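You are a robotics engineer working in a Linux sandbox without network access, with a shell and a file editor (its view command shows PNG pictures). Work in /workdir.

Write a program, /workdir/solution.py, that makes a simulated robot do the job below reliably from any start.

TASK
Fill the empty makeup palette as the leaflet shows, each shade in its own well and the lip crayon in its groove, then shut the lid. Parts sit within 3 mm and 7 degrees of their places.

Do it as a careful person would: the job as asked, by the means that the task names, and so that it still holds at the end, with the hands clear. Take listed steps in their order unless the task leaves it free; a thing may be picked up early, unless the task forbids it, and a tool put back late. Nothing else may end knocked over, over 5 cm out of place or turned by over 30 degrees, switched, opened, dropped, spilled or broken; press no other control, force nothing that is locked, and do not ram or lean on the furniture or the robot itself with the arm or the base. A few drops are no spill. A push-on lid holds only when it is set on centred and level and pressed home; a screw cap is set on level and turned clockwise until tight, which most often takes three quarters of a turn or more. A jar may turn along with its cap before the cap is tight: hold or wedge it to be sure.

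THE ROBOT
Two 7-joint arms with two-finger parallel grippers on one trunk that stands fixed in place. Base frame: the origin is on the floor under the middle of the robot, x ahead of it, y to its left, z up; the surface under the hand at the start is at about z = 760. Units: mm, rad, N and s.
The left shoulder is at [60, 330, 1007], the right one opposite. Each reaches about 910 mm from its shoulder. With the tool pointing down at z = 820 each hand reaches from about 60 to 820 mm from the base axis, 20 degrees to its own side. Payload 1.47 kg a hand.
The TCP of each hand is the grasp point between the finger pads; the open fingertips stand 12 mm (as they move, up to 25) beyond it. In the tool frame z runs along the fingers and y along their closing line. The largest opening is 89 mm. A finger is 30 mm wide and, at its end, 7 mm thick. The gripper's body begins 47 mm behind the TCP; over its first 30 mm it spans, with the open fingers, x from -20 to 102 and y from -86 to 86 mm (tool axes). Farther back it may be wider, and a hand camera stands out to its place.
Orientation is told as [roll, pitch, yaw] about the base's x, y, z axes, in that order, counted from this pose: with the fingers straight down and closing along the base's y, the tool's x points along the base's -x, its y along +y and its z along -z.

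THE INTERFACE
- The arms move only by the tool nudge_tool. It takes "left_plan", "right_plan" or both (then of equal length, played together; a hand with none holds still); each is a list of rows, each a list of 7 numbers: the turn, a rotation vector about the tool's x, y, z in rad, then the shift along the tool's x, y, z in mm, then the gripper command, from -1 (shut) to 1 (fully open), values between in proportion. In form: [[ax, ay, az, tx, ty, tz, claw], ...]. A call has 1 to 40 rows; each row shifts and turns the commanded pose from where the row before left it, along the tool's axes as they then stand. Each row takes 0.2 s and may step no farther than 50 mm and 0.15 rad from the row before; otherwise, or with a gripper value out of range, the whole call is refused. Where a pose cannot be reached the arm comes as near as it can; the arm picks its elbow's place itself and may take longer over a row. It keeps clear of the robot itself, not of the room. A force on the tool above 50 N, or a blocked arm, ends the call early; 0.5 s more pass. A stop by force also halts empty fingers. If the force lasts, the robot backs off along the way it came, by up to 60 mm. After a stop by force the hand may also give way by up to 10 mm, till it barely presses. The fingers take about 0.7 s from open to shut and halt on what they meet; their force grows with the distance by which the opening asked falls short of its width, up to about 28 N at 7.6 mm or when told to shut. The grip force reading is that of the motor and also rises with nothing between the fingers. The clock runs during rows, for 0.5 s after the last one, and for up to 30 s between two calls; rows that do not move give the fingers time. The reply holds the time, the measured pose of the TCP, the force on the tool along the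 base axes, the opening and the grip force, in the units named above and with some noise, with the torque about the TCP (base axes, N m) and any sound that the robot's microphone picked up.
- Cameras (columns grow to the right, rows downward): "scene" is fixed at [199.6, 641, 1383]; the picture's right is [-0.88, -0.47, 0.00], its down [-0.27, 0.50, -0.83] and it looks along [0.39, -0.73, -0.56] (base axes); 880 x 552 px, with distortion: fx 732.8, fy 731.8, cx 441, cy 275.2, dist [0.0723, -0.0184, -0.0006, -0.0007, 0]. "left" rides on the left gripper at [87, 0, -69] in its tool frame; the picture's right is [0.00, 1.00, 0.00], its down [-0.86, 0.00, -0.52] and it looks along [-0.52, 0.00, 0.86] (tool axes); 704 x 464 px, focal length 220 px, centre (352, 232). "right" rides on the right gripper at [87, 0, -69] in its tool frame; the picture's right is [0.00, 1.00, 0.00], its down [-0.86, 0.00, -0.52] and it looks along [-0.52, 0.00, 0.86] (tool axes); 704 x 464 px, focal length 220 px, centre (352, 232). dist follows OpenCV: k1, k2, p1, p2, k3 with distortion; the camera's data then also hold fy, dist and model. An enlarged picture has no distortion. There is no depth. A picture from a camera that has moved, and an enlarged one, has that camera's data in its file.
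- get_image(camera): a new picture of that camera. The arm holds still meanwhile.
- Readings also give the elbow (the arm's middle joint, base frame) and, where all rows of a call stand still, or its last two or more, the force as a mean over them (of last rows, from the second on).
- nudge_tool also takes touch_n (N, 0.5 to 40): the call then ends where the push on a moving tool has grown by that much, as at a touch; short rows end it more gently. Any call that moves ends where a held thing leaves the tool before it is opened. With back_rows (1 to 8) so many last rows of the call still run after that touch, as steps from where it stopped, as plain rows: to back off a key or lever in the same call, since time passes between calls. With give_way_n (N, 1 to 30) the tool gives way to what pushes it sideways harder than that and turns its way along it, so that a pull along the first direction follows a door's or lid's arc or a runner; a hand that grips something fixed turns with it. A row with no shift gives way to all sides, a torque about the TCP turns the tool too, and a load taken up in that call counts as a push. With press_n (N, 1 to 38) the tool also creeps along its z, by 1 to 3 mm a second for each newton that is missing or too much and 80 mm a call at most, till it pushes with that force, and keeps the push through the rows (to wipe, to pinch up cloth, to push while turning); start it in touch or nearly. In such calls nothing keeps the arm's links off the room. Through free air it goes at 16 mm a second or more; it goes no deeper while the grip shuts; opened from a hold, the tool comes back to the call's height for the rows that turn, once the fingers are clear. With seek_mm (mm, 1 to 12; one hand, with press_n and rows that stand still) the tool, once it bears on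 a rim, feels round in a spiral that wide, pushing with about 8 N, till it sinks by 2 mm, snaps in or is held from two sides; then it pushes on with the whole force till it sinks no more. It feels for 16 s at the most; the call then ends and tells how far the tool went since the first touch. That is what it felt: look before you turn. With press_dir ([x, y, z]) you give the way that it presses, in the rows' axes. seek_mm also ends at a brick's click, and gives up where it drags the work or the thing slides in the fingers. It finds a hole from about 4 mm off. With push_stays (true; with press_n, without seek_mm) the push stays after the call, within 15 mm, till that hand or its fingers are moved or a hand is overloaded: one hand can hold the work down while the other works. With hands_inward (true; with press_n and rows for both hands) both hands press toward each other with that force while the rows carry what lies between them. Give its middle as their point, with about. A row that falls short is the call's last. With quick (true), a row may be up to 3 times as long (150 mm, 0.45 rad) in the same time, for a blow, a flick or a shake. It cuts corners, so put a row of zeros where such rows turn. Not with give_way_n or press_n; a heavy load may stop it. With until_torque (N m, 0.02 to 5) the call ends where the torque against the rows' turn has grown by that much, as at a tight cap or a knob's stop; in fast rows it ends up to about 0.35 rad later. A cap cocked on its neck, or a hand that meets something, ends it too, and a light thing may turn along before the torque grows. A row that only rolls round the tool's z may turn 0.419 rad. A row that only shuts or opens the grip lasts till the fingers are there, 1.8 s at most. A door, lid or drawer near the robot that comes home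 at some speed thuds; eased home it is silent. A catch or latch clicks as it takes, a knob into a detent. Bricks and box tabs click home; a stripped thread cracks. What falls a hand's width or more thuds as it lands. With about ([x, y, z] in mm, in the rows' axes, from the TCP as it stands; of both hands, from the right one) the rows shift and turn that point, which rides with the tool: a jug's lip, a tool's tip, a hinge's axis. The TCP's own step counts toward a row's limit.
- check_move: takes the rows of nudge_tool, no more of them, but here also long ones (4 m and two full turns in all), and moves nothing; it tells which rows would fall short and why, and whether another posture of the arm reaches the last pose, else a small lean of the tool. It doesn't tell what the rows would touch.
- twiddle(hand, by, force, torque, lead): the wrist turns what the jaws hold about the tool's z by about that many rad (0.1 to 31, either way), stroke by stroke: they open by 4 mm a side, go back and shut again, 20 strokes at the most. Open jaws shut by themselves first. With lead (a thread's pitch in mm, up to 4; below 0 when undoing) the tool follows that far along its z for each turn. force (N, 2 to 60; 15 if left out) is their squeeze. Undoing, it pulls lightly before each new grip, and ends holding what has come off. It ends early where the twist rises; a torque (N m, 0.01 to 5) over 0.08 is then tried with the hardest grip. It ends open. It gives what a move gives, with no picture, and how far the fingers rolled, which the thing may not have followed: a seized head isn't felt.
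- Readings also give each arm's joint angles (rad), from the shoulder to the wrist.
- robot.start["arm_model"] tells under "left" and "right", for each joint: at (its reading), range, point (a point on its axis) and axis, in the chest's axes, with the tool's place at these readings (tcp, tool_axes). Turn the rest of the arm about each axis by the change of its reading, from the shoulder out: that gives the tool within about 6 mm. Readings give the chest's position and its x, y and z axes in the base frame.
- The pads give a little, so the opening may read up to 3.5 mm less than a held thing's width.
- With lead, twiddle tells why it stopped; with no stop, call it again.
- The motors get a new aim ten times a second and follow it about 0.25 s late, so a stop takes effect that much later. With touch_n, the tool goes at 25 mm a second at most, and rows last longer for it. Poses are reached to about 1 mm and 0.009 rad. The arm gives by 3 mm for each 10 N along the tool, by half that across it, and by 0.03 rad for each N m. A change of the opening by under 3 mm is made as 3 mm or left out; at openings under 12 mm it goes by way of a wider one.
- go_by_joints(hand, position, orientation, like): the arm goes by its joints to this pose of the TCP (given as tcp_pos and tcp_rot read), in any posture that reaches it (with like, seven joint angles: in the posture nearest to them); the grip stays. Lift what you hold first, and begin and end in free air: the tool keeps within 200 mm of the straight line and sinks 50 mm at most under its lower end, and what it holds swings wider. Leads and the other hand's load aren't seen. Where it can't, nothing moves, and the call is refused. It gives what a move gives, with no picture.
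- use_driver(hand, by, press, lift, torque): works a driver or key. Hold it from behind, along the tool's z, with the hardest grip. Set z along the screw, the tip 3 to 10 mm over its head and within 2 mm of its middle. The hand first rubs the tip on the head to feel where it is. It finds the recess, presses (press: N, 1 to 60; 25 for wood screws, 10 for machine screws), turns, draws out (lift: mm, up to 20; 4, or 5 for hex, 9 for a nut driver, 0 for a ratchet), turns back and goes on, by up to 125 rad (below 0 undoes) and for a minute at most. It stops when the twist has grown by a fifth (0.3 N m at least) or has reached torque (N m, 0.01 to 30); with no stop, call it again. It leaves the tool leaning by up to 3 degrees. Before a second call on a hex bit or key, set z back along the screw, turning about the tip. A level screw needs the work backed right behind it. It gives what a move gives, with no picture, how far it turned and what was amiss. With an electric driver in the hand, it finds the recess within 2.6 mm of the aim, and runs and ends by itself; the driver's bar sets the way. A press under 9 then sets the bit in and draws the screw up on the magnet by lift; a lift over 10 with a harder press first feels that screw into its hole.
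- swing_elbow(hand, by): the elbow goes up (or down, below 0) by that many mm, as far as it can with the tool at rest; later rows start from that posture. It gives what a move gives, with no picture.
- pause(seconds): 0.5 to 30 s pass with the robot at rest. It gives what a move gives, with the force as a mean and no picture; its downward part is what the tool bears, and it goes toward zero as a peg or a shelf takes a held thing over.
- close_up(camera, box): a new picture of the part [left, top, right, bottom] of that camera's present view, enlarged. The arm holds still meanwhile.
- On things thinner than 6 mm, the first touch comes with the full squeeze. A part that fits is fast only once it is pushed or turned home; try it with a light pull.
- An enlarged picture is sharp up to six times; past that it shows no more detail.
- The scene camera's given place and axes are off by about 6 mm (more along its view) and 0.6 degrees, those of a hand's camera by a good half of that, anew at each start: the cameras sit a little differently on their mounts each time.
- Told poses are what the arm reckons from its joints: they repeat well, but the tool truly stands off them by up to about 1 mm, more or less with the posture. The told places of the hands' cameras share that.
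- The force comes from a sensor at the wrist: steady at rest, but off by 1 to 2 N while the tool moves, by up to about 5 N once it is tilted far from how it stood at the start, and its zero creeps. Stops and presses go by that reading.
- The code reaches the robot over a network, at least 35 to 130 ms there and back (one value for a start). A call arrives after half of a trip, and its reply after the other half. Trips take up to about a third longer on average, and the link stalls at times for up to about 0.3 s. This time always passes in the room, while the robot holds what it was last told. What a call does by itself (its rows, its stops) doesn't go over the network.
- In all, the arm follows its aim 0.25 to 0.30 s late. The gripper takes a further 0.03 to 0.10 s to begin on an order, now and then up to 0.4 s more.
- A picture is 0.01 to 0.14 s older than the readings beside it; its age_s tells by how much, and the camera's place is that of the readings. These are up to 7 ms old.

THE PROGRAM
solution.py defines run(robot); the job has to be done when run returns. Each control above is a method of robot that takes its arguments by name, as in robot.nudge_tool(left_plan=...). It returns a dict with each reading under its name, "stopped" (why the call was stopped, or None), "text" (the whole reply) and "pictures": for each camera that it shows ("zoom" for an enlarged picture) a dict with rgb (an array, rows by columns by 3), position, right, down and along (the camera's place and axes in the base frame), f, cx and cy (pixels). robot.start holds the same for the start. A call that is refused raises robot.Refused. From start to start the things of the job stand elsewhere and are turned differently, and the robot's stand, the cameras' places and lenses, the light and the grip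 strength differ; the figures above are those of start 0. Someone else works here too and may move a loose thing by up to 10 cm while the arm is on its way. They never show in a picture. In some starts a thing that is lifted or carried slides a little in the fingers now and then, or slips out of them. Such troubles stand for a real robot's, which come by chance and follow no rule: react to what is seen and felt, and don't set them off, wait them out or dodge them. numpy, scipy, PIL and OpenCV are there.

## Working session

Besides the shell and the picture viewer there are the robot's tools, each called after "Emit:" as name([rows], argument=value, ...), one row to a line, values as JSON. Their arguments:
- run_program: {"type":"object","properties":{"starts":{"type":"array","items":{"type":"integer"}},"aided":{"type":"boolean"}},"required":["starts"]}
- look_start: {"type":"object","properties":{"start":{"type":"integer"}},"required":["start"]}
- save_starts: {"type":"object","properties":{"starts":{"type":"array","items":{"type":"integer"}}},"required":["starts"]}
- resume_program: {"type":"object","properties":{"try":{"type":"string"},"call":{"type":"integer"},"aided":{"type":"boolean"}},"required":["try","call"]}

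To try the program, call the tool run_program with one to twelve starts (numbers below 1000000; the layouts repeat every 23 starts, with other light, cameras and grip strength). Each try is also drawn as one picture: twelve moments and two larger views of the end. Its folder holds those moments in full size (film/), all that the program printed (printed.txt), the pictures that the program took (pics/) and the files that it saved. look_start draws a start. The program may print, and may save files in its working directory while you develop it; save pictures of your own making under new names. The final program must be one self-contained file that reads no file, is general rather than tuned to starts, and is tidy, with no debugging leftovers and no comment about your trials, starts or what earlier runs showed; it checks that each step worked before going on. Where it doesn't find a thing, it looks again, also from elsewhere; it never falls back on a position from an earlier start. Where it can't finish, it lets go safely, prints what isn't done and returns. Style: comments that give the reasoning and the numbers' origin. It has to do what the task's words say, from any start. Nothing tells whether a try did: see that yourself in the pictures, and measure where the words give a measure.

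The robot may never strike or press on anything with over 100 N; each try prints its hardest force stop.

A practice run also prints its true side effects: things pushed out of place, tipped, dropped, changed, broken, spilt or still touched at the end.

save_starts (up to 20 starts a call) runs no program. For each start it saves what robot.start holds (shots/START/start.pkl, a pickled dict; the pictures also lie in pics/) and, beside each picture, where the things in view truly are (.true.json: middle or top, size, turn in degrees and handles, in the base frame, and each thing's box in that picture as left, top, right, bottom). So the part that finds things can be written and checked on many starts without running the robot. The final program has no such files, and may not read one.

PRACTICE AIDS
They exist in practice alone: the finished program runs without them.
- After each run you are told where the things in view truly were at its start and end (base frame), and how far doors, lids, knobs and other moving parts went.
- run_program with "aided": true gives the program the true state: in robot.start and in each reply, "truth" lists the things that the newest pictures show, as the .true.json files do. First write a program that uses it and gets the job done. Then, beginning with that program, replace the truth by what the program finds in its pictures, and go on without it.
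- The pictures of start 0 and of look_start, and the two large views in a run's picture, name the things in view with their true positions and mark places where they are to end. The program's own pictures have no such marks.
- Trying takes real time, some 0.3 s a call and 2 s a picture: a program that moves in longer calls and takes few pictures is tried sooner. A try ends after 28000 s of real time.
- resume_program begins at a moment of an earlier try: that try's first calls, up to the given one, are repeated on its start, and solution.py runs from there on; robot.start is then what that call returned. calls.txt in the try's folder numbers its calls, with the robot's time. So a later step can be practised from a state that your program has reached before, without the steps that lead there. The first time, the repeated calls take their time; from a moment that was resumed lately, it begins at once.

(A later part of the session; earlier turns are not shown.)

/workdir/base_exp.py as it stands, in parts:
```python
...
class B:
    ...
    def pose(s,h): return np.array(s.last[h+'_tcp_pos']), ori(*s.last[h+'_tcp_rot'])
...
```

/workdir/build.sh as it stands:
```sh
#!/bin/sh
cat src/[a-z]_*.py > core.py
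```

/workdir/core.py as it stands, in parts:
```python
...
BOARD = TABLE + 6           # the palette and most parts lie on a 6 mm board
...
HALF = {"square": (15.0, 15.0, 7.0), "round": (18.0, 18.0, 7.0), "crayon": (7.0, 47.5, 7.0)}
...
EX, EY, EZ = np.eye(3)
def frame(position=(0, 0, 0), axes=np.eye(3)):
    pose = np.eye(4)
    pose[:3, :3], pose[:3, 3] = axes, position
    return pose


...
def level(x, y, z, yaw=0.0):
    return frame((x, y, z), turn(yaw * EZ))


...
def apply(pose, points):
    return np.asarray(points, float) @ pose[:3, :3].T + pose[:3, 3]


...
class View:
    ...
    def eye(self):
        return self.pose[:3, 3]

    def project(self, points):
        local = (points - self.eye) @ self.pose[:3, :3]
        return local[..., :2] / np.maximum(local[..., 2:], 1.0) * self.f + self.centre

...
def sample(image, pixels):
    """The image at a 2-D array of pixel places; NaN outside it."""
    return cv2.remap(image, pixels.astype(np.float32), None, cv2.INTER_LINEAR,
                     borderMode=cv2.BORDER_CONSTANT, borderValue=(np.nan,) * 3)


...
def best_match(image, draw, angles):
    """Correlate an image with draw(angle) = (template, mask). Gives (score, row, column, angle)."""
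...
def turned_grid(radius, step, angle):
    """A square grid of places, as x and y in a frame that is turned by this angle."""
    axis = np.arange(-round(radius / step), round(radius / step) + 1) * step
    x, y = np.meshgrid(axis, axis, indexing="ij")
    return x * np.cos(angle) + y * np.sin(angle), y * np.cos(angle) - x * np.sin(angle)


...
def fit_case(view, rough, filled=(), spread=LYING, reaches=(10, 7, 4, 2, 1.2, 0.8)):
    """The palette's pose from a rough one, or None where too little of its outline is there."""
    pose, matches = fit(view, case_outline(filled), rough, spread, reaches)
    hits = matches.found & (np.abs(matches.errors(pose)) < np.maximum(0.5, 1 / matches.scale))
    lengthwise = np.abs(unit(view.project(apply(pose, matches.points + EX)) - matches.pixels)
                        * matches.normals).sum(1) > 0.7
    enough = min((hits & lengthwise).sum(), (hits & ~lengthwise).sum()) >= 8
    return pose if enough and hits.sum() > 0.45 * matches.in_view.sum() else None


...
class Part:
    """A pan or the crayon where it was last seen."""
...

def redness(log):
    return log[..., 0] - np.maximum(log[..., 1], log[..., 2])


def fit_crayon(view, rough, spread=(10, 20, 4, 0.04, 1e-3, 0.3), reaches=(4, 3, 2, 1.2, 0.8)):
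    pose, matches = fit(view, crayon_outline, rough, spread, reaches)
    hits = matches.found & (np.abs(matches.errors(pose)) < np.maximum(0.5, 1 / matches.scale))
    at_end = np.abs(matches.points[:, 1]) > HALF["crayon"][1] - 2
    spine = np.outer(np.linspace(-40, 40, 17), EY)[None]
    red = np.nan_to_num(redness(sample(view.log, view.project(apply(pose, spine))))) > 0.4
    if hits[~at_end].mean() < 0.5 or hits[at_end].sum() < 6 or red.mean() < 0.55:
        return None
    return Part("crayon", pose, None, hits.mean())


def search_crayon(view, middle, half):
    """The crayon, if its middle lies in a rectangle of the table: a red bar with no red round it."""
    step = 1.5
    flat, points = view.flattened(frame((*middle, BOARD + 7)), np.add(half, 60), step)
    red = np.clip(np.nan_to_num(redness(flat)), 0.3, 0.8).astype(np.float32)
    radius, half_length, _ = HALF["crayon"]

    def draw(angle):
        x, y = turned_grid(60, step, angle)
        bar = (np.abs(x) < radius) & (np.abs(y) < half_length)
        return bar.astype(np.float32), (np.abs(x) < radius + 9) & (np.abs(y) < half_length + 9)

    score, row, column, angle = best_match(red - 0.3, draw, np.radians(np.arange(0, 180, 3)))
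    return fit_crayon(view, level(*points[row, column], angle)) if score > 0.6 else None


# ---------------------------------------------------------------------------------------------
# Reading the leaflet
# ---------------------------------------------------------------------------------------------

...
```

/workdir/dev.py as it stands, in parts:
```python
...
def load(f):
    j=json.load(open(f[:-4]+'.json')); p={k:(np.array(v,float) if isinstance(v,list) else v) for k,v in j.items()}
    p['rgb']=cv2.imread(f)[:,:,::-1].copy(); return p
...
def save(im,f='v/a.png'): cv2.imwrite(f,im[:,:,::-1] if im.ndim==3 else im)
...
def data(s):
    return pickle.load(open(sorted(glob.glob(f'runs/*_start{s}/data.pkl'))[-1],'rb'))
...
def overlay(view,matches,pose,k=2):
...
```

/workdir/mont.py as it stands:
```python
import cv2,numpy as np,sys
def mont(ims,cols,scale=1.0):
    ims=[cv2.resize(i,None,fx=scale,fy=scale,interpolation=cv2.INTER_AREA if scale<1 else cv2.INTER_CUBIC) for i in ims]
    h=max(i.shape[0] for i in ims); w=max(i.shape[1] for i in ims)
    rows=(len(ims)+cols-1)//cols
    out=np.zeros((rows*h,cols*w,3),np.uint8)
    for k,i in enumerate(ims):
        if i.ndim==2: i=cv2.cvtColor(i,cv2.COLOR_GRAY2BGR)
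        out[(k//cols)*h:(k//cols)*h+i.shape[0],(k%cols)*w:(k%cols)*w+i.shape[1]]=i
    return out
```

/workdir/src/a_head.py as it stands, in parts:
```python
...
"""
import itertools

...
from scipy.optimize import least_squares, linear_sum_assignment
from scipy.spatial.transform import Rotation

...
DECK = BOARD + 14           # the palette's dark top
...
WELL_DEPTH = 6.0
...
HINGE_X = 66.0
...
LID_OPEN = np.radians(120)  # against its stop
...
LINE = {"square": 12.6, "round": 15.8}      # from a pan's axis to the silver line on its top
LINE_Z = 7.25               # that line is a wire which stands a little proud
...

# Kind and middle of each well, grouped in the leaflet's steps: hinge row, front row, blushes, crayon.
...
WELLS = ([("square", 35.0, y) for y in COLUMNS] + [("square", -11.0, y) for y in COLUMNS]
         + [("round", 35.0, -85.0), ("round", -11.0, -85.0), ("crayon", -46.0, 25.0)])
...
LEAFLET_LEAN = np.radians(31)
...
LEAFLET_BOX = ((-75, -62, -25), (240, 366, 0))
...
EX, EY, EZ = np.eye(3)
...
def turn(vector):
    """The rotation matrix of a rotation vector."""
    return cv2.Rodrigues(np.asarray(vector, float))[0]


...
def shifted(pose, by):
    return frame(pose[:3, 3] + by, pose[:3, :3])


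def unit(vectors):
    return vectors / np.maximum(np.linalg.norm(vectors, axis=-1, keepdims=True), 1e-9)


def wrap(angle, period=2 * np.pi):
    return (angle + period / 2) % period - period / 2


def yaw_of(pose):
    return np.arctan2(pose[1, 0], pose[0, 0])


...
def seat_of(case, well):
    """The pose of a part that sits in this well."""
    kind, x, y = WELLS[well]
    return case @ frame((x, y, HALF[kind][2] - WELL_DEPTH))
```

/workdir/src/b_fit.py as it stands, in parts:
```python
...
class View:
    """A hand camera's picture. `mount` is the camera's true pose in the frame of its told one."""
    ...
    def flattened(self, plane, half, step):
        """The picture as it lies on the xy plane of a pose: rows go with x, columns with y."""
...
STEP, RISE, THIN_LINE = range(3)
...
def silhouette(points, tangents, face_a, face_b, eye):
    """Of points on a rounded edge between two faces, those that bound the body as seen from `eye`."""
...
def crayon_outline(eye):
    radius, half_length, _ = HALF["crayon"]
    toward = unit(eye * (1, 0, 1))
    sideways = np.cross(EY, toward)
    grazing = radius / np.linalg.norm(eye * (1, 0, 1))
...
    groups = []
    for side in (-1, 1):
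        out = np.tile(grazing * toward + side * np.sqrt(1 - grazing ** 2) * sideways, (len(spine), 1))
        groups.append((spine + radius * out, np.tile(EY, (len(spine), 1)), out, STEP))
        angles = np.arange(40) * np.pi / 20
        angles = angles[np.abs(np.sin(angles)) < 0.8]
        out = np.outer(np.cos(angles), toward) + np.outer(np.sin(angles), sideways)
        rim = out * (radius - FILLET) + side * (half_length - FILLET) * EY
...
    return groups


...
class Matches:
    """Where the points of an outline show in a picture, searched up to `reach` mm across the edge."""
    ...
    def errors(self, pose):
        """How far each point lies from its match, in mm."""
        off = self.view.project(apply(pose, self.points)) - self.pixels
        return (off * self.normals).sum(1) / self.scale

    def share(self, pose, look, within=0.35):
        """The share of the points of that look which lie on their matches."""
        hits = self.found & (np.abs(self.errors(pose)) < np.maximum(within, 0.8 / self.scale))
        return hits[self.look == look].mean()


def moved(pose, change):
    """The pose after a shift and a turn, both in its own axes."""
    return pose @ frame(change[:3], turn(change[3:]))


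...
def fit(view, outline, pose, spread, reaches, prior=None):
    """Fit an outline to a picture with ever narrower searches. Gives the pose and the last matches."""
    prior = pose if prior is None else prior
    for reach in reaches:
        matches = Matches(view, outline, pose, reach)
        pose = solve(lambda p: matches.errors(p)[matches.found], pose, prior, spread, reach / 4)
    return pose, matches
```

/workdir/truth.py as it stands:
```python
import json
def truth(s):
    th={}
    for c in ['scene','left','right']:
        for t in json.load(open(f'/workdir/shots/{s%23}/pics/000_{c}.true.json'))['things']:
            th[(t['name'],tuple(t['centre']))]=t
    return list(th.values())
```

View /workdir/v/a.png

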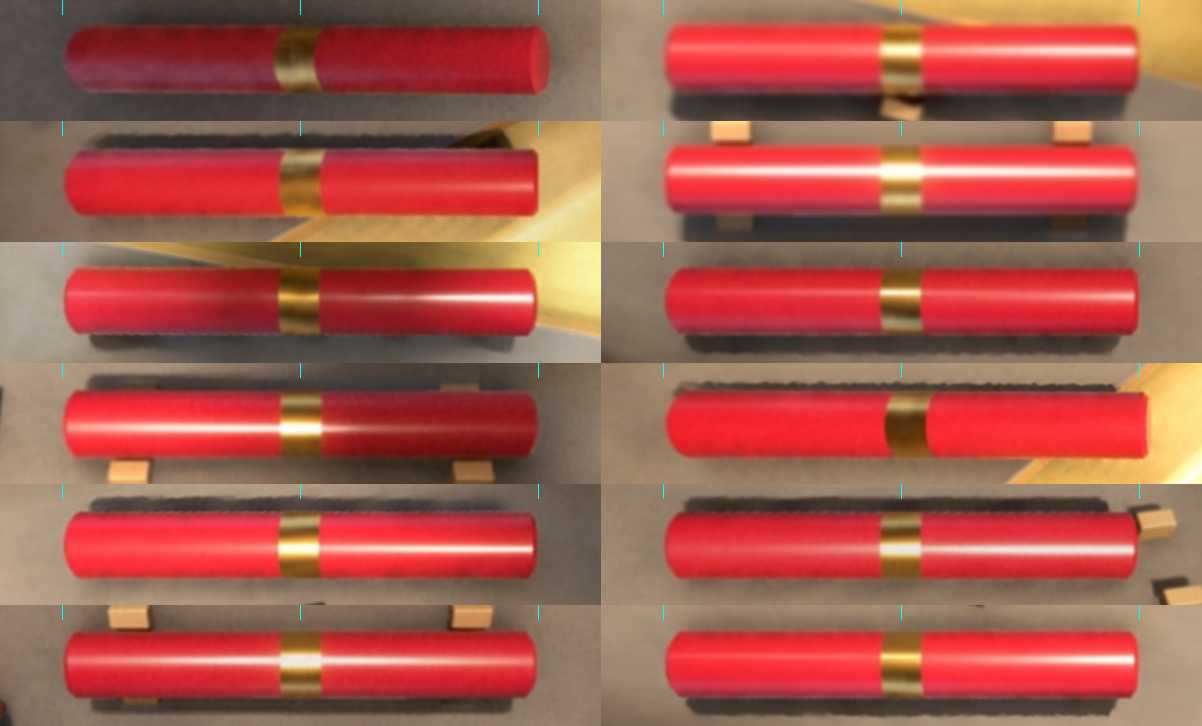

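```bash
cd /workdir && python - <<'E'
s=open('/workdir/src/b_fit.py').read()
s=s.replace('''        groups.append(silhouette(rim, np.cross(EY, out), out, np.tile(side * EY, (len(rim), 1)), eye))
''','''        endways = np.tile(side * EY, (len(rim), 1))
        groups.append(silhouette(rim, np.cross(EY, out), out, endways, eye))
        near = out @ toward > 0
        groups.append((out[near] * radius + side * BAND * EY, np.cross(EY, out[near]), endways[near], STEP))
''').replace("spine = np.outer(np.linspace(-0.92, 0.92, 24) * half_length, EY)","spine = np.outer(np.linspace(-0.92, 0.92, 32) * half_length, EY)")
open('/workdir/src/b_fit.py','w').write(s)
s=open('/workdir/src/a_head.py').read()
s=s.replace('''stands a little proud
''','''stands a little proud
BAND = 4.0                  # half the width of the gold band round the crayon's middle
''')
open('/workdir/src/a_head.py','w').write(s)
E
./build.sh; cat > t_cr.py <<'E'
from core import *
from dev import *
np.set_printoptions(suppress=True,precision=2,linewidth=170)
M=pickle.load(open('cal.pkl','rb')); ims=[]
for s in range(13):
    for m in data(s)['meta']:
        if m['tag']=='part' and 'crayon' in m['thing']['name']:
            t=m['thing']; v=View(m['pic'],M[s][1][m['hand']]); p=search_crayon(v,t['centre'][:2],(30,30))
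            if p is None: print(s,'none',end=' | '); ims.append(m['pic']['rgb'][::-1,::-1]); continue
            print(s,p.pose[:3,3]-t['centre'],p.quality.round(2),end=' | ')
            if s in(0,8,9): ims.append(overlay(v,Matches(v,crayon_outline,p.pose,.8),p.pose,2)[232:696,352:1056])
save(mont(ims,2))
E
python t_cr.py
```

```text
0 [ 0.56 -0.82  0.03] 0.97 | 1 [ 0.16 -0.42 -0.12] 0.94 | 2 [0.61 0.65 0.35] 1.0 | 3 none | 4 [ 0.19 -0.59  0.63] 0.99 | 5 [ 0.89 -0.11 -0.11] 0.96 | 6 [-0.11  0.02  0.12] 0.97 | 7 [ 0.35 -0.12 -0.11] 0.97 | 8 [ 2.24 -0.77 -2.29] 1.0 | 9 [ 2.23 -0.29 -0.17] 0.99 | 10 [ 0.66 -0.57 -0.09] 0.97 | 11 [ 0.38 -1.16  0.01] 0.97 | 12 [0.59 1.43 0.09] 1.0 | 
```

View /workdir/v/a.png

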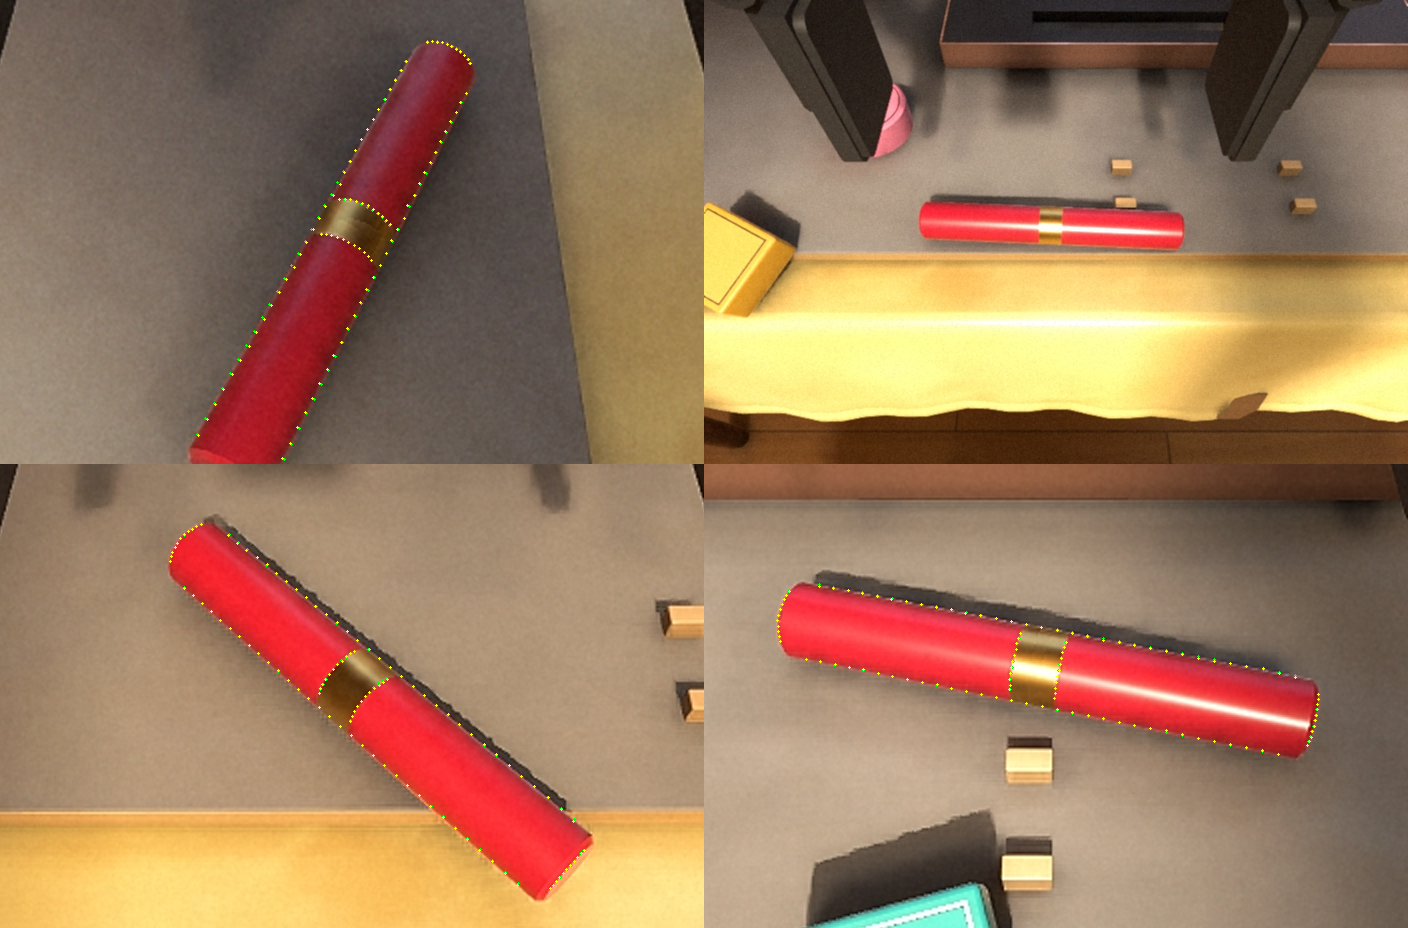

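```bash
cd /workdir && cat > t1.py <<'E'
from core import *
import core
from dev import *
M=pickle.load(open('cal.pkl','rb'))
bm=core.best_match
def spy(*a):
    r=bm(*a); print('match',r); return r
core.best_match=spy
for s in (3,8,0):
  for m in data(s)['meta']:
    if m['tag']=='part' and 'crayon' in m['thing']['name']:
        t=m['thing']; v=View(m['pic'],M[s][1][m['hand']]); print(t,search_crayon(v,t['centre'][:2],(30,30)))
        P=level(*t['centre'],np.radians(t['yaw']+90)); print(fit_crayon(v,P))
        print(redness(sample(v.log,v.project(apply(P,np.outer(np.linspace(-40,40,17),EY)[None])))).round(2))
        print(redness(sample(v.log,v.project(apply(P,np.outer(np.linspace(-90,90,17),EX)[None])))).round(2))
E
python t1.py
```

```text
match (0.7916944026947021, np.int64(11), np.int64(71), np.float64(0.0))
{'name': 'lip crayon', 'centre': [475.0, 94.0, 773.0], 'size': [95.0, 14.0, 14.0], 'yaw': -93.0, 'tilt': 0, 'foot_top_z': [766.0, 780.0]} None
<core.Part object at 0x7f1d214aaa50>
[[0.37 0.24 0.18 0.15 0.13 0.13 0.12 0.13 0.   0.01 0.2  0.25 0.32 0.4
  0.48 0.6  0.66]]
[[ nan 0.43 0.45 0.02 0.   0.04 0.14 0.15 0.   0.11 0.1  0.11 0.1  0.11
  0.11 0.12 0.21]]
match (0.8479461669921875, np.int64(61), np.int64(60), np.float64(2.356194490192345))
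{'name': 'lip crayon', 'centre': [487.0, -21.0, 773.0], 'size': [95.0, 14.0, 14.0], 'yaw': 44.0, 'tilt': 0, 'foot_top_z': [766.0, 780.0]} <core.Part object at 0x7f1d215125d0>
<core.Part object at 0x7f1d215125d0>
[[1.33 1.31 1.32 1.35 1.33 1.3  1.3  0.41 0.4  1.29 1.28 1.26 1.24 1.25
  1.23 1.21 1.17]]
[[0.16 0.15 0.15 0.15 0.15 0.15 0.15 0.14 0.4  0.17 0.15 0.26 0.16 0.16
  0.08 0.26 0.31]]
match (0.8377459049224854, np.int64(59), np.int64(60), np.float64(1.1519173063162575))
{'name': 'lip crayon', 'centre': [534.0, -250.0, 773.0], 'size': [95.0, 14.0, 14.0], 'yaw': -24.0, 'tilt': 0, 'foot_top_z': [766.0, 780.0]} <core.Part object at 0x7f1d210389d0>
<core.Part object at 0x7f1d210389d0>
[[0.6  0.6  0.64 0.68 0.7  0.74 0.72 0.22 0.97 0.92 1.   1.   1.07 1.1
  1.1  1.15 1.16]]
[[0.17 0.18 0.17 0.18 0.16 0.1  0.08 0.11 0.97 0.08 0.11 0.11 0.1  0.11
  0.11 0.12 0.11]]
```

```bash
cd /workdir && python - <<'E'
s=open('/workdir/src/c_find.py').read()
a=s.index("def redness(")
s=s[:a]+'''def redness(log):
    """High for pure reds, and about zero for wood, copper and orange."""
    return log[..., 0] - log[..., 1] - np.maximum(log[..., 1] - log[..., 2], 0)


def fit_crayon(view, rough, spread=(10, 20, 4, 0.1, 1e-3, 0.3), reaches=(4, 3, 2, 1.2, 0.8)):
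    """The crayon as a Part, or None."""
    pose, matches = fit(view, crayon_outline, rough, spread, reaches)
    hits = matches.hits(pose)
    along = np.abs(matches.points[:, 1])
    band, end = np.isclose(along, BAND), along > HALF["crayon"][1] - 2
    # A highlight may run along the crayon, so the reddest of several lines counts.
    body = np.stack(np.meshgrid(np.linspace(-40, 40, 17), (-4, 0, 4), 0), -1)[:, :, 0, (1, 0, 2)]
    red = np.nan_to_num(redness(sample(view.log, view.project(apply(pose, body))))).max(0) > 0.35
    if min(hits[~band & ~end].mean(), hits[band].mean(), red.mean()) < 0.55 or hits[end].sum() < 6:
        return None
    return Part("crayon", pose, None, 3 * hits.mean())


def search_crayon(view, middle, half):
    """The crayon, if it shows near a rectangle of the table: a red bar with no red round it."""
    step = 1.5
    flat, points = view.flattened(frame((*middle, BOARD + 7)), np.add(half, 60), step)
    red = np.clip(np.nan_to_num(redness(flat)) - 0.25, 0, 0.4).astype(np.float32)
    radius, half_length, _ = HALF["crayon"]

    def draw(angle):
        x, y = turned_grid(60, step, angle)
        bar = (np.abs(x) < radius) & (np.abs(y) < half_length)
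        return bar.astype(np.float32), (np.abs(x) < radius + 9) & (np.abs(y) < half_length + 9)

    score, row, column, angle = best_match(red, draw, np.radians(np.arange(0, 180, 3)))
    return fit_crayon(view, level(*points[row, column], angle)) if score > 0.6 else None
'''
s=s.replace("    hits = matches.found & (np.abs(matches.errors(pose)) < np.maximum(0.5, 1 / matches.scale))\n    lengthwise","    hits = matches.hits(pose)\n    lengthwise")
open('/workdir/src/c_find.py','w').write(s)
s=open('/workdir/src/b_fit.py').read()
a=s.index("    def share("); b=s.index("def moved(")
s=s[:a]+'''    def hits(self, pose):
        """Which points lie on their matches."""
        return self.found & (np.abs(self.errors(pose)) < np.maximum(0.4, 0.9 / self.scale))

    def share(self, pose, look):
        return self.hits(pose)[self.look == look].mean()


'''+s[b:]
open('/workdir/src/b_fit.py','w').write(s)
E
./build.sh; python t_cr.py; cat > t1.py <<'E'
from core import *
from dev import *
M=pickle.load(open('cal.pkl','rb'))
for s in range(13):
  D=data(s); t=[t for t in D['parts'] if 'crayon' in t['name']][0]; o=[]
  for m in D['meta']:
    if m['tag']=='survey':
        p=search_crayon(View(m['pic'],M[s][1][m['hand']]),m['tcp'][0][:2],(230,230))
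        if p: o.append(round(float(np.linalg.norm(p.pose[:3,3]-t['centre'])),1))
  print(s,o,end=' ')
E
python t1.py
```

```text
0 [ 0.6  -0.81 -0.03] 2.72 | 1 [ 0.17 -0.4  -0.16] 2.78 | 2 [0.6  0.66 0.36] 2.97 | 3 [ 0.64  0.64 -0.1 ] 2.89 | 4 [ 0.18 -0.59  0.67] 2.97 | 5 [ 0.9  -0.12 -0.11] 2.81 | 6 [-0.11  0.02  0.13] 2.92 | 7 [ 0.37 -0.13 -0.1 ] 2.94 | 8 [ 2.24 -0.77 -2.28] 3.0 | 9 [ 2.21 -0.29 -0.13] 2.94 | 10 [ 0.62 -0.57 -0.03] 2.92 | 11 [ 0.39 -1.16  0.01] 2.92 | 12 [0.6  1.44 0.08] 2.97 | 0 [4.3, 5.0] 1 [1.1, 1.1] 2 [1.5, 1.0] 3 [1.1, 1.4, 0.6] 4 [1.4, 0.7] 5 [1.1, 1.3, 0.8] 6 [4.0, 2.8, 0.8, 0.8] 7 [0.5, 1.8, 3.0, 0.4] 8 [0.5, 4.5] 9 [1.4, 3.0, 1.4, 1.5] 10 [0.5, 3.7, 0.7] 11 [1.6, 2.4, 1.5, 1.2] 12 [2.0, 1.7, 2.0, 1.2] 
```

```bash
cd /workdir && cat > src/e_plan.py <<'E'


# ---------------------------------------------------------------------------------------------
# What the arms can reach, and what the hands would touch
# ---------------------------------------------------------------------------------------------

SIDE = {"left": 1, "right": -1}
SHOULDER = {hand: np.array([60.0, 330.0 * side, 1007.0]) for hand, side in SIDE.items()}
DOWN = np.diag([-1.0, 1.0, -1.0])   # the tool's axes at roll = pitch = yaw = 0
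WIDEST = 89.0
# From the arm's model: the wrist lies 247 mm up the tool's axis and 76 mm off it, and at most 649 mm
# from the shoulder. The last joint's stops leave out 5 degrees of yaw on each side of the arm's bearing.
WRIST_UP, WRIST_OFF = 247.0, 76.0
STRETCH = (230.0, 640.0)
YAW_GAP = 0.17


def poses_of(stances):
    """Tool poses from stances. A stance is x, y, z, yaw, and the lean as a level rotation vector."""
    stances = np.atleast_2d(stances)
    leans = Rotation.from_rotvec(np.c_[stances[:, 4:], np.zeros(len(stances))])
    poses = np.tile(np.eye(4), (len(stances), 1, 1))
    poses[:, :3, :3] = (leans * Rotation.from_rotvec(np.outer(stances[:, 3], EZ))).as_matrix() @ DOWN
    poses[:, :3, 3] = stances[:, :3]
    return poses


def middle_yaw(hand, places):
    """The yaw that puts the last joint in the middle of its range."""
    out = places[..., :2] - SHOULDER[hand][:2]
    return np.arctan2(out[..., 1], out[..., 0]) + SIDE[hand] * np.pi


def stance_of(hand, pose):
    up = -pose[:3, 2]
    lean = unit(np.cross(EZ, up)) * np.arccos(np.clip(up[2], -1, 1))
    yaw, middle = yaw_of(turn(-lean) @ pose[:3, :3] @ DOWN), middle_yaw(hand, pose[:3, 3])
    return np.r_[pose[:3, 3], middle + wrap(yaw - middle), lean[:2]]


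def between(a, b, step, angle):
    """Evenly spaced stances from a to b, no more than `step` mm and `angle` rad apart."""
    count = max(np.linalg.norm((b - a)[:3]) / step, np.linalg.norm((b - a)[3:]) / angle)
    return np.linspace(a, b, max(int(np.ceil(count)), 1) + 1)


def strain(hand, stances):
    """For each stance: 0 where the arm is at ease, up to about 4 near its limits, infinite beyond them."""
    stances = np.atleast_2d(stances)
    axes = poses_of(stances)[:, :3, 2]
    out = stances[:, :3] - WRIST_UP * axes - SHOULDER[hand]
    along = (out * axes).sum(1)
    stretch = np.hypot(along, np.linalg.norm(out - along[:, None] * axes, axis=1) - WRIST_OFF)
    yaw_left = np.pi - YAW_GAP - np.abs(stances[:, 3] - middle_yaw(hand, stances))
    cost = np.maximum(stretch - STRETCH[1] + 25, 0) / 12 + np.maximum(0.15 - yaw_left, 0) * 10
    return np.where((stretch > STRETCH[0]) & (stretch < STRETCH[1]) & (yaw_left > 0), cost, np.inf)


def fingertip(width):
    """How far the fingertips stand beyond the TCP. They swing on 55 mm links: 12 mm open, 25 mm near shut."""
    return np.sqrt(55 ** 2 - (width / 2 - 9.0) ** 2) - 30.0


def box_points(low, high, spacing):
    """Points all over the surface of a box."""
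    axes = [np.linspace(a, b, int(np.ceil((b - a) / spacing)) + 1) for a, b in zip(low, high)]
    points = np.stack(np.meshgrid(*axes), -1).reshape(-1, 3)
    return points[(np.isclose(points, low) | np.isclose(points, high)).any(1)]


@functools.lru_cache(None)
def hand_points(width):
    """The hand's surface in the tool frame, from the task's figures and from pictures of the other hand."""
    inner, tip = width / 2, fingertip(width)
    links = np.linspace((0, inner + 18, -15), (0, 56 + width / 3, -45), 5)
    links = np.vstack([links, np.linspace(links[-1], (0, 53, -85), 4)])
    finger = np.vstack([box_points((-15.5, inner, tip - 10), (15.5, inner + 7, tip), 5.5),
                        box_points((-16, inner, -25), (16, inner + 13, tip - 10), 11),
                        links + 10 * EX, links - 10 * EX])
    return np.vstack([finger, finger * (1, -1, 1),
                      box_points((-28, -53, -85), (28, 53, -47), 19),       # body
                      box_points((-38, -53, -200), (38, 53, -85), 20),
                      box_points((74, -15, -100), (111, 15, -66), 19),      # camera and its strut
                      box_points((38, -8, -125), (74, 8, -85), 20),
                      box_points((-57, -25, -120), (-33, 25, -82), 19)])    # the housing opposite


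def part_points(kind):
    points = box_points(np.negative(HALF[kind]), HALF[kind], 7)
    if kind == "round":
        points[:, :2] *= np.minimum(1, HALF[kind][0] / np.maximum(np.hypot(*points.T[:2]), 1))[:, None]
    return points


class Solid:
    """A box or an upright cylinder, grown by a margin."""

    def __init__(self, pose, low, high, margin=0.0, cylinder=False):
        self.pose = pose @ frame(np.add(low, high) / 2)
        self.half, self.margin, self.cylinder = np.subtract(high, low) / 2, margin, cylinder

    @classmethod
    def of_part(cls, kind, pose, margin):
        return cls(pose, np.negative(HALF[kind]), HALF[kind], margin, kind == "round")

    def distances(self, points):
        local = np.abs((points - self.pose[:3, 3]) @ self.pose[:3, :3])
        if self.cylinder:
            local[:, 0], local[:, 1] = np.hypot(local[:, 0], local[:, 1]), 0
        out = local - self.half
        return np.linalg.norm(np.maximum(out, 0), axis=1) + np.minimum(out.max(1), 0) - self.margin


AMPLE = 8.0     # room beyond this isn't measured


def room_round(stances, points, solids):
    """For each stance, the least distance between any solid and points that ride with the tool."""
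    poses = poses_of(stances)
    cloud = (points @ poses[:, :3, :3].transpose(0, 2, 1) + poses[:, None, :3, 3]).reshape(-1, 3)
    least = np.full(len(cloud), AMPLE)
    for solid in solids:
        extent = np.abs(solid.pose[:3, :3]) @ solid.half + solid.margin + AMPLE
        near = np.flatnonzero(cloud[:, 2] < solid.pose[2, 3] + extent[2])
        near = near[(np.abs(cloud[near] - solid.pose[:3, 3]) < extent).all(1)]
        least[near] = np.minimum(least[near], solid.distances(cloud[near]))
    return least.reshape(len(poses), -1).min(1)


def find_route(hand, start, goal, points, solids):
    """The stances to pass through on a clear way to the goal, or None.

    Places over and round both ends are joined into a graph, and only the legs of its shortest way are
    checked. Low ways are preferred, so that a part that slips doesn't fall far.
    """
    # A hand that starts too close to something may leave, but not come closer.
    leeway = min(room_round(start, points, solids)[0], 0) - 0.1

    def clear(a, b):
        stances = between(a, b, 6, 0.05)
        room = room_round(stances, points, solids)
        if a is start:
            return np.isfinite(strain(hand, stances[len(stances) // 2:])).all() and room.min() >= leeway
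        return np.isfinite(strain(hand, stances)).all() and room.min() >= 0

    if clear(start, goal):
        return [goal]
    vias = [end + np.r_[-back * poses_of(end)[0, :3, 2], 0, 0, 0] for end in (start, goal) for back in (40, 90, 150)]
    for share, z in itertools.product((0, 0.5, 1), (0, 880, 965)):
        base = start + share * (goal - start)
        base[2] = max(base[2], z)
        for x, y in ((0, 0), (-60, 0), (-130, 0), (60, 0), (0, -90), (0, 90), (-70, -90), (-70, 90)):
            vias += [np.r_[base[:3] + (x, y, 0), start[3:] + turned * (goal - start)[3:]] for turned in (0, 1)]
    vias = np.unique(np.array(vias), axis=0)
    vias = vias[np.isfinite(strain(hand, vias)) & (room_round(vias, points, solids) > 3)]
    nodes = [start, goal, *vias]
    table = np.array(nodes)
    lengths = np.linalg.norm((table[:, None] - table) * (1, 1, 3, 40, 40, 40), axis=-1) + 40
    checked = set()
    for _ in range(600):
        _, before = dijkstra(lengths, indices=0, return_predecessors=True)
        if before[1] < 0:
            break
        way = [1]
        while way[0] != 0:
            way.insert(0, before[way[0]])
        for i, j in zip(way, way[1:]):
            if (i, j) not in checked and not clear(nodes[i], nodes[j]):
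                lengths[i, j] = lengths[j, i] = np.inf
                break
            checked.add((i, j))
        else:
            return [nodes[i] for i in way[1:]]
    return None


# ---------------------------------------------------------------------------------------------
# Ways to take and to set down a part
# ---------------------------------------------------------------------------------------------

# How far the fingertips reach below a part's top. A seated part stands 8 mm above the deck; the crayon
# has to be held past its middle, so it is let go a little above its seat.
BITE = {"square": 6.5, "round": 6.5, "crayon": 9.5}
SPARE_OPENING = 12.0    # on the way down to a part
RELEASE_OPENING = 5.0   # on letting go: pans in the palette stand only 12 mm apart
TAKE_HOVER = 34.0       # these two carry a part's underside 8 mm or more over the others
SET_HOVER = 22.0


def breadth(kind):
    return 2 * HALF[kind][0]


def twins(kind, pose):
    """The poses in which a part looks and fits the same."""
    if kind == "crayon":
        across = unit(np.cross(pose[:3, 1], EZ))
        pose = frame(pose[:3, 3], np.column_stack([across, pose[:3, 1], np.cross(across, pose[:3, 1])]))
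        return [pose @ level(0, 0, 0, yaw) @ frame(axes=turn(roll * EY))
                for yaw in (0, np.pi) for roll in (0, -0.08, 0.08, -0.16, 0.16, -0.35, 0.35)]
    count = 4 if kind == "square" else 24
    return [pose @ level(0, 0, 0, 2 * np.pi * i / count) for i in range(count)]


def grip_on(kind, lean):
    """The tool's pose in a part's frame, closing along the part's x and leaning about it.

    Leaning outward lengthens the reach. It dips one corner of the fingertips, which then sets the
    depth and is brought toward the part's middle.
    """
    axes = turn(lean * EX) @ turn(np.pi / 2 * EZ) @ DOWN
    tips = np.array([0, np.clip(35 * lean, -9, 9), HALF[kind][2] - BITE[kind] + 15.5 * abs(np.sin(lean))])
    return frame(tips - fingertip(breadth(kind)) * axes[:, 2], axes)


def above_take(tool):
    return shifted(tool, TAKE_HOVER * tool[:3, 2] / tool[2, 2])


def above_set(tool):
    return shifted(tool, SET_HOVER * EZ)


def approach_cost(hand, tool, hover, width, solids):
    """How awkward it is to come down from `hover` to `tool`; infinite where it can't be done."""
    low, high = stance_of(hand, tool), stance_of(hand, hover)
    cost = strain(hand, [low, high]).max()
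    if np.isinf(cost) or abs(low[3] - high[3]) > 1:
        return np.inf
    room = room_round(np.linspace(low, high, 4), hand_points(width), solids).min()
    return cost + np.square(low[4:] / 0.25).sum() + max(4 - room, 0) / 2 if room > 0 else np.inf


def best_take(hand, kind, pose, grip, solids):
    """(cost, twin) of the easiest way to take a part that lies at `pose` with this grip."""
    def cost(twin):
        tool = twin @ grip
        return approach_cost(hand, tool, above_take(tool), breadth(kind) + SPARE_OPENING, solids)
    return [(cost(twin), twin) for twin in twins(kind, pose)]


def lifted_clear(tool, kind, surface):
    """The tool's pose, raised as far as it takes to keep the fingertips off a level surface."""
    lowest = apply(tool, hand_points(breadth(kind)))[:, 2].min()
    return shifted(tool, max(surface + 0.6 - lowest, 0) * EZ)


def best_set(hand, kind, pose, grip, surface, solids):
    """(cost, twin) of each way to set a part down at `pose` with this grip."""
    def cost(twin):
        tool = lifted_clear(twin @ grip, kind, surface)
        drop = tool[2, 3] - (twin @ grip)[2, 3]
        if drop > WELL_DEPTH - 1.5:
            return np.inf
        return drop / 2 + approach_cost(hand, tool, above_set(tool), breadth(kind) + RELEASE_OPENING, solids)
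    return [(cost(twin), twin) for twin in twins(kind, pose)]
E
sed -i 's/^import itertools/import functools\nimport itertools/; s/^from scipy.spatial.transform import Rotation/from scipy.sparse.csgraph import dijkstra\nfrom scipy.spatial.transform import Rotation/' src/a_head.py
./build.sh; cat > t_plan.py <<'E'
from core import *
from truth import truth
import time,sys
print([round(fingertip(w),1) for w in (0,14,30,36,89)],len(hand_points(30)))
def layout(s):
    T=truth(s); c=[t for t in T if t['name']=='refill case'][0]; b=[t for t in T if t['name']=='project board'][0]['centre']
    case=level(*c['centre'][:2],DECK,np.radians(c['yaw']+90)); parts=[]
    for t in T:
        k={'eyeshadow refill':'square','blush refill':'round','lip crayon':'crayon'}.get(t['name'])
        if k: parts.append(Part(k,level(*t['centre'],np.radians(t['yaw']+90)),None,t['tilt']))
    leaf=frame((b[0]+183,b[1]-77,822),turn((LEAFLET_LEAN-np.pi/2)*EY))
    return case,parts,leaf
def fixed(case,leaf,a=LID_OPEN):
    lid=case@frame((HINGE_X,0,0),turn(a*EY))
    return [Solid(lid,(-130,-116,0),(0,116,12),4),Solid(lid,(-142,-18,0),(-130,18,12),4),Solid(leaf,*LEAFLET_BOX,8),Solid(case,(-64,-116,-14),(70,116,0),0),Solid(np.eye(4),(0,-900,700),(1200,900,760),0)]
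if __name__=='__main__':
  for s in range(23):
    case,parts,leaf=layout(s); F=fixed(case,leaf); t=time.time(); out=[]
    for p in parts:
        S=F+[Solid.of_part(q.kind,q.pose,1) for q in parts if q is not p]
        best=min((min(c for c,_ in best_take(h,p.kind,p.pose,grip_on(p.kind,l),S)),h[0],l) for h in SIDE for l in (0,-.12,.12,-.24,.24,-.36,.36,.5,-.5))
        if best[0]>1.5: out.append((p.kind,(p.pose[:2,3]-case[:2,3]).tolist(),round(float(best[0]),1),*best[1:]))
    ws=[]
    for w,(k,_,_) in enumerate(WELLS):
        S=F+[Solid.of_part(WELLS[i][0],seat_of(case,i),.6) for i in range(w)]
        best=min((min(c for c,_ in best_set(h,k,seat_of(case,w),grip_on(k,l),DECK,S)),h[0],l) for h in SIDE for l in (0,-.12,.12,-.24,.24,-.36,.36))
        if best[0]>2: ws.append((w,round(float(best[0]),1),*best[1:]))
    print(s,round(time.time()-t),out,'WELLS',ws)
E
python t_plan.py
```

```text
[np.float64(24.3), np.float64(25.0), np.float64(24.7), np.float64(24.3), np.float64(12.0)] 582
0 3 [] WELLS [(10, 2.8, 'l', 0)]
1 2 [('square', [-133.0, 125.0], 4.0, 'l', -0.5), ('crayon', [-187.0, 18.0], 2.0, 'l', 0)] WELLS [(7, 2.0, 'r', -0.24), (10, 5.0, 'r', -0.12)]
2 3 [] WELLS [(10, 2.8, 'l', 0)]
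3 3 [] WELLS [(10, 2.8, 'l', 0)]
4 2 [('square', [-127.0, 111.0], inf, 'l', -0.5), ('round', [-147.0, -87.0], 3.0, 'l', -0.36), ('crayon', [-167.0, 5.0], inf, 'l', -0.5)] WELLS [(7, 2.0, 'r', -0.24), (10, 4.8, 'r', -0.12)]
5 3 [] WELLS [(10, 2.8, 'l', 0)]
6 3 [] WELLS [(10, 2.8, 'l', 0)]
7 3 [] WELLS [(10, 2.8, 'l', 0)]
8 2 [] WELLS [(10, 2.8, 'l', 0)]
9 3 [] WELLS [(10, 2.8, 'l', 0)]
10 3 [('square', [81.0, 171.0], 2.5, 'l', -0.24)] WELLS [(10, 2.8, 'l', 0)]
11 3 [] WELLS [(10, 2.8, 'l', 0)]
12 2 [] WELLS [(0, 2.0, 'l', -0.24), (1, 2.0, 'r', -0.24), (10, 2.8, 'r', 0)]
13 2 [] WELLS [(1, 2.0, 'r', -0.24), (10, 2.8, 'l', 0)]
14 3 [] WELLS [(10, 2.8, 'l', 0)]
15 3 [] WELLS [(10, 2.8, 'l', 0)]
16 3 [] WELLS [(10, 2.8, 'l', 0)]
17 3 [] WELLS [(10, 2.8, 'l', 0)]
18 3 [('square', [-103.0, -146.0], inf, 'l', -0.5), ('square', [-172.0, 109.0], 2.1, 'l', 0.36), ('round', [-184.0, -1.0], 2.1, 'l', 0.36), ('crayon', [-186.0, -120.0], 2.0, 'l', 0)] WELLS [(10, 2.8, 'r', 0)]
19 3 [] WELLS [(10, 2.8, 'l', 0)]
20 2 [] WELLS [(10, 2.8, 'l', 0)]
21 3 [] WELLS [(10, 2.8, 'l', 0)]
22 3 [] WELLS [(10, 2.8, 'l', 0)]
```

```bash
cd /workdir && cat > t1.py <<'E'
from t_plan import *
for s in (1,4,18):
  case,parts,leaf=layout(s)
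  for p in parts:
    row=[]
    for a in (120,100,90,85,80,75):
        S=fixed(case,leaf,np.radians(a))+[Solid.of_part(q.kind,q.pose,1) for q in parts if q is not p]
        best=min((min(c for c,_ in best_take(h,p.kind,p.pose,grip_on(p.kind,l),S)),h[0],l) for h in SIDE for l in (0,-.12,.12,-.24,.24,-.36,.36,.5,-.5,.65,-.65))
        row.append((a,round(float(best[0]),1),best[2]))
        if a==120 and best[0]<2.2: break
    if len(row)>1: print(s,p.kind,(p.pose[:2,3]-case[:2,3]).tolist(),round(np.degrees(yaw_of(p.pose))),row)
E
python t1.py
```

```text
[np.float64(24.3), np.float64(25.0), np.float64(24.7), np.float64(24.3), np.float64(12.0)] 582
1 square [-133.0, 125.0] -124 [(120, 4.0, -0.5), (100, 2.1, 0.36), (90, 0.9, 0.24), (85, 0.2, 0.12), (80, 0.0, 0), (75, 0.0, 0)]
4 square [-127.0, 111.0] -58 [(120, inf, -0.65), (100, 6.8, 0.65), (90, 2.1, 0.36), (85, 0.9, -0.24), (80, 0.2, -0.12), (75, 0.0, 0)]
4 round [-147.0, -87.0] -37 [(120, 3.0, -0.36), (100, 0.9, 0.24), (90, 0.0, 0), (85, 0.0, 0), (80, 0.0, 0), (75, 0.0, 0)]
4 crayon [-167.0, 5.0] 0 [(120, inf, -0.65), (100, 0.1, 0), (90, 0.0, 0), (85, 0.0, 0), (80, 0.0, 0), (75, 0.0, 0)]
18 square [-103.0, -146.0] 108 [(120, inf, -0.65), (100, 2.4, -0.36), (90, 0.9, -0.24), (85, 0.2, -0.12), (80, 1.0, 0), (75, 3.7, 0.36)]
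```

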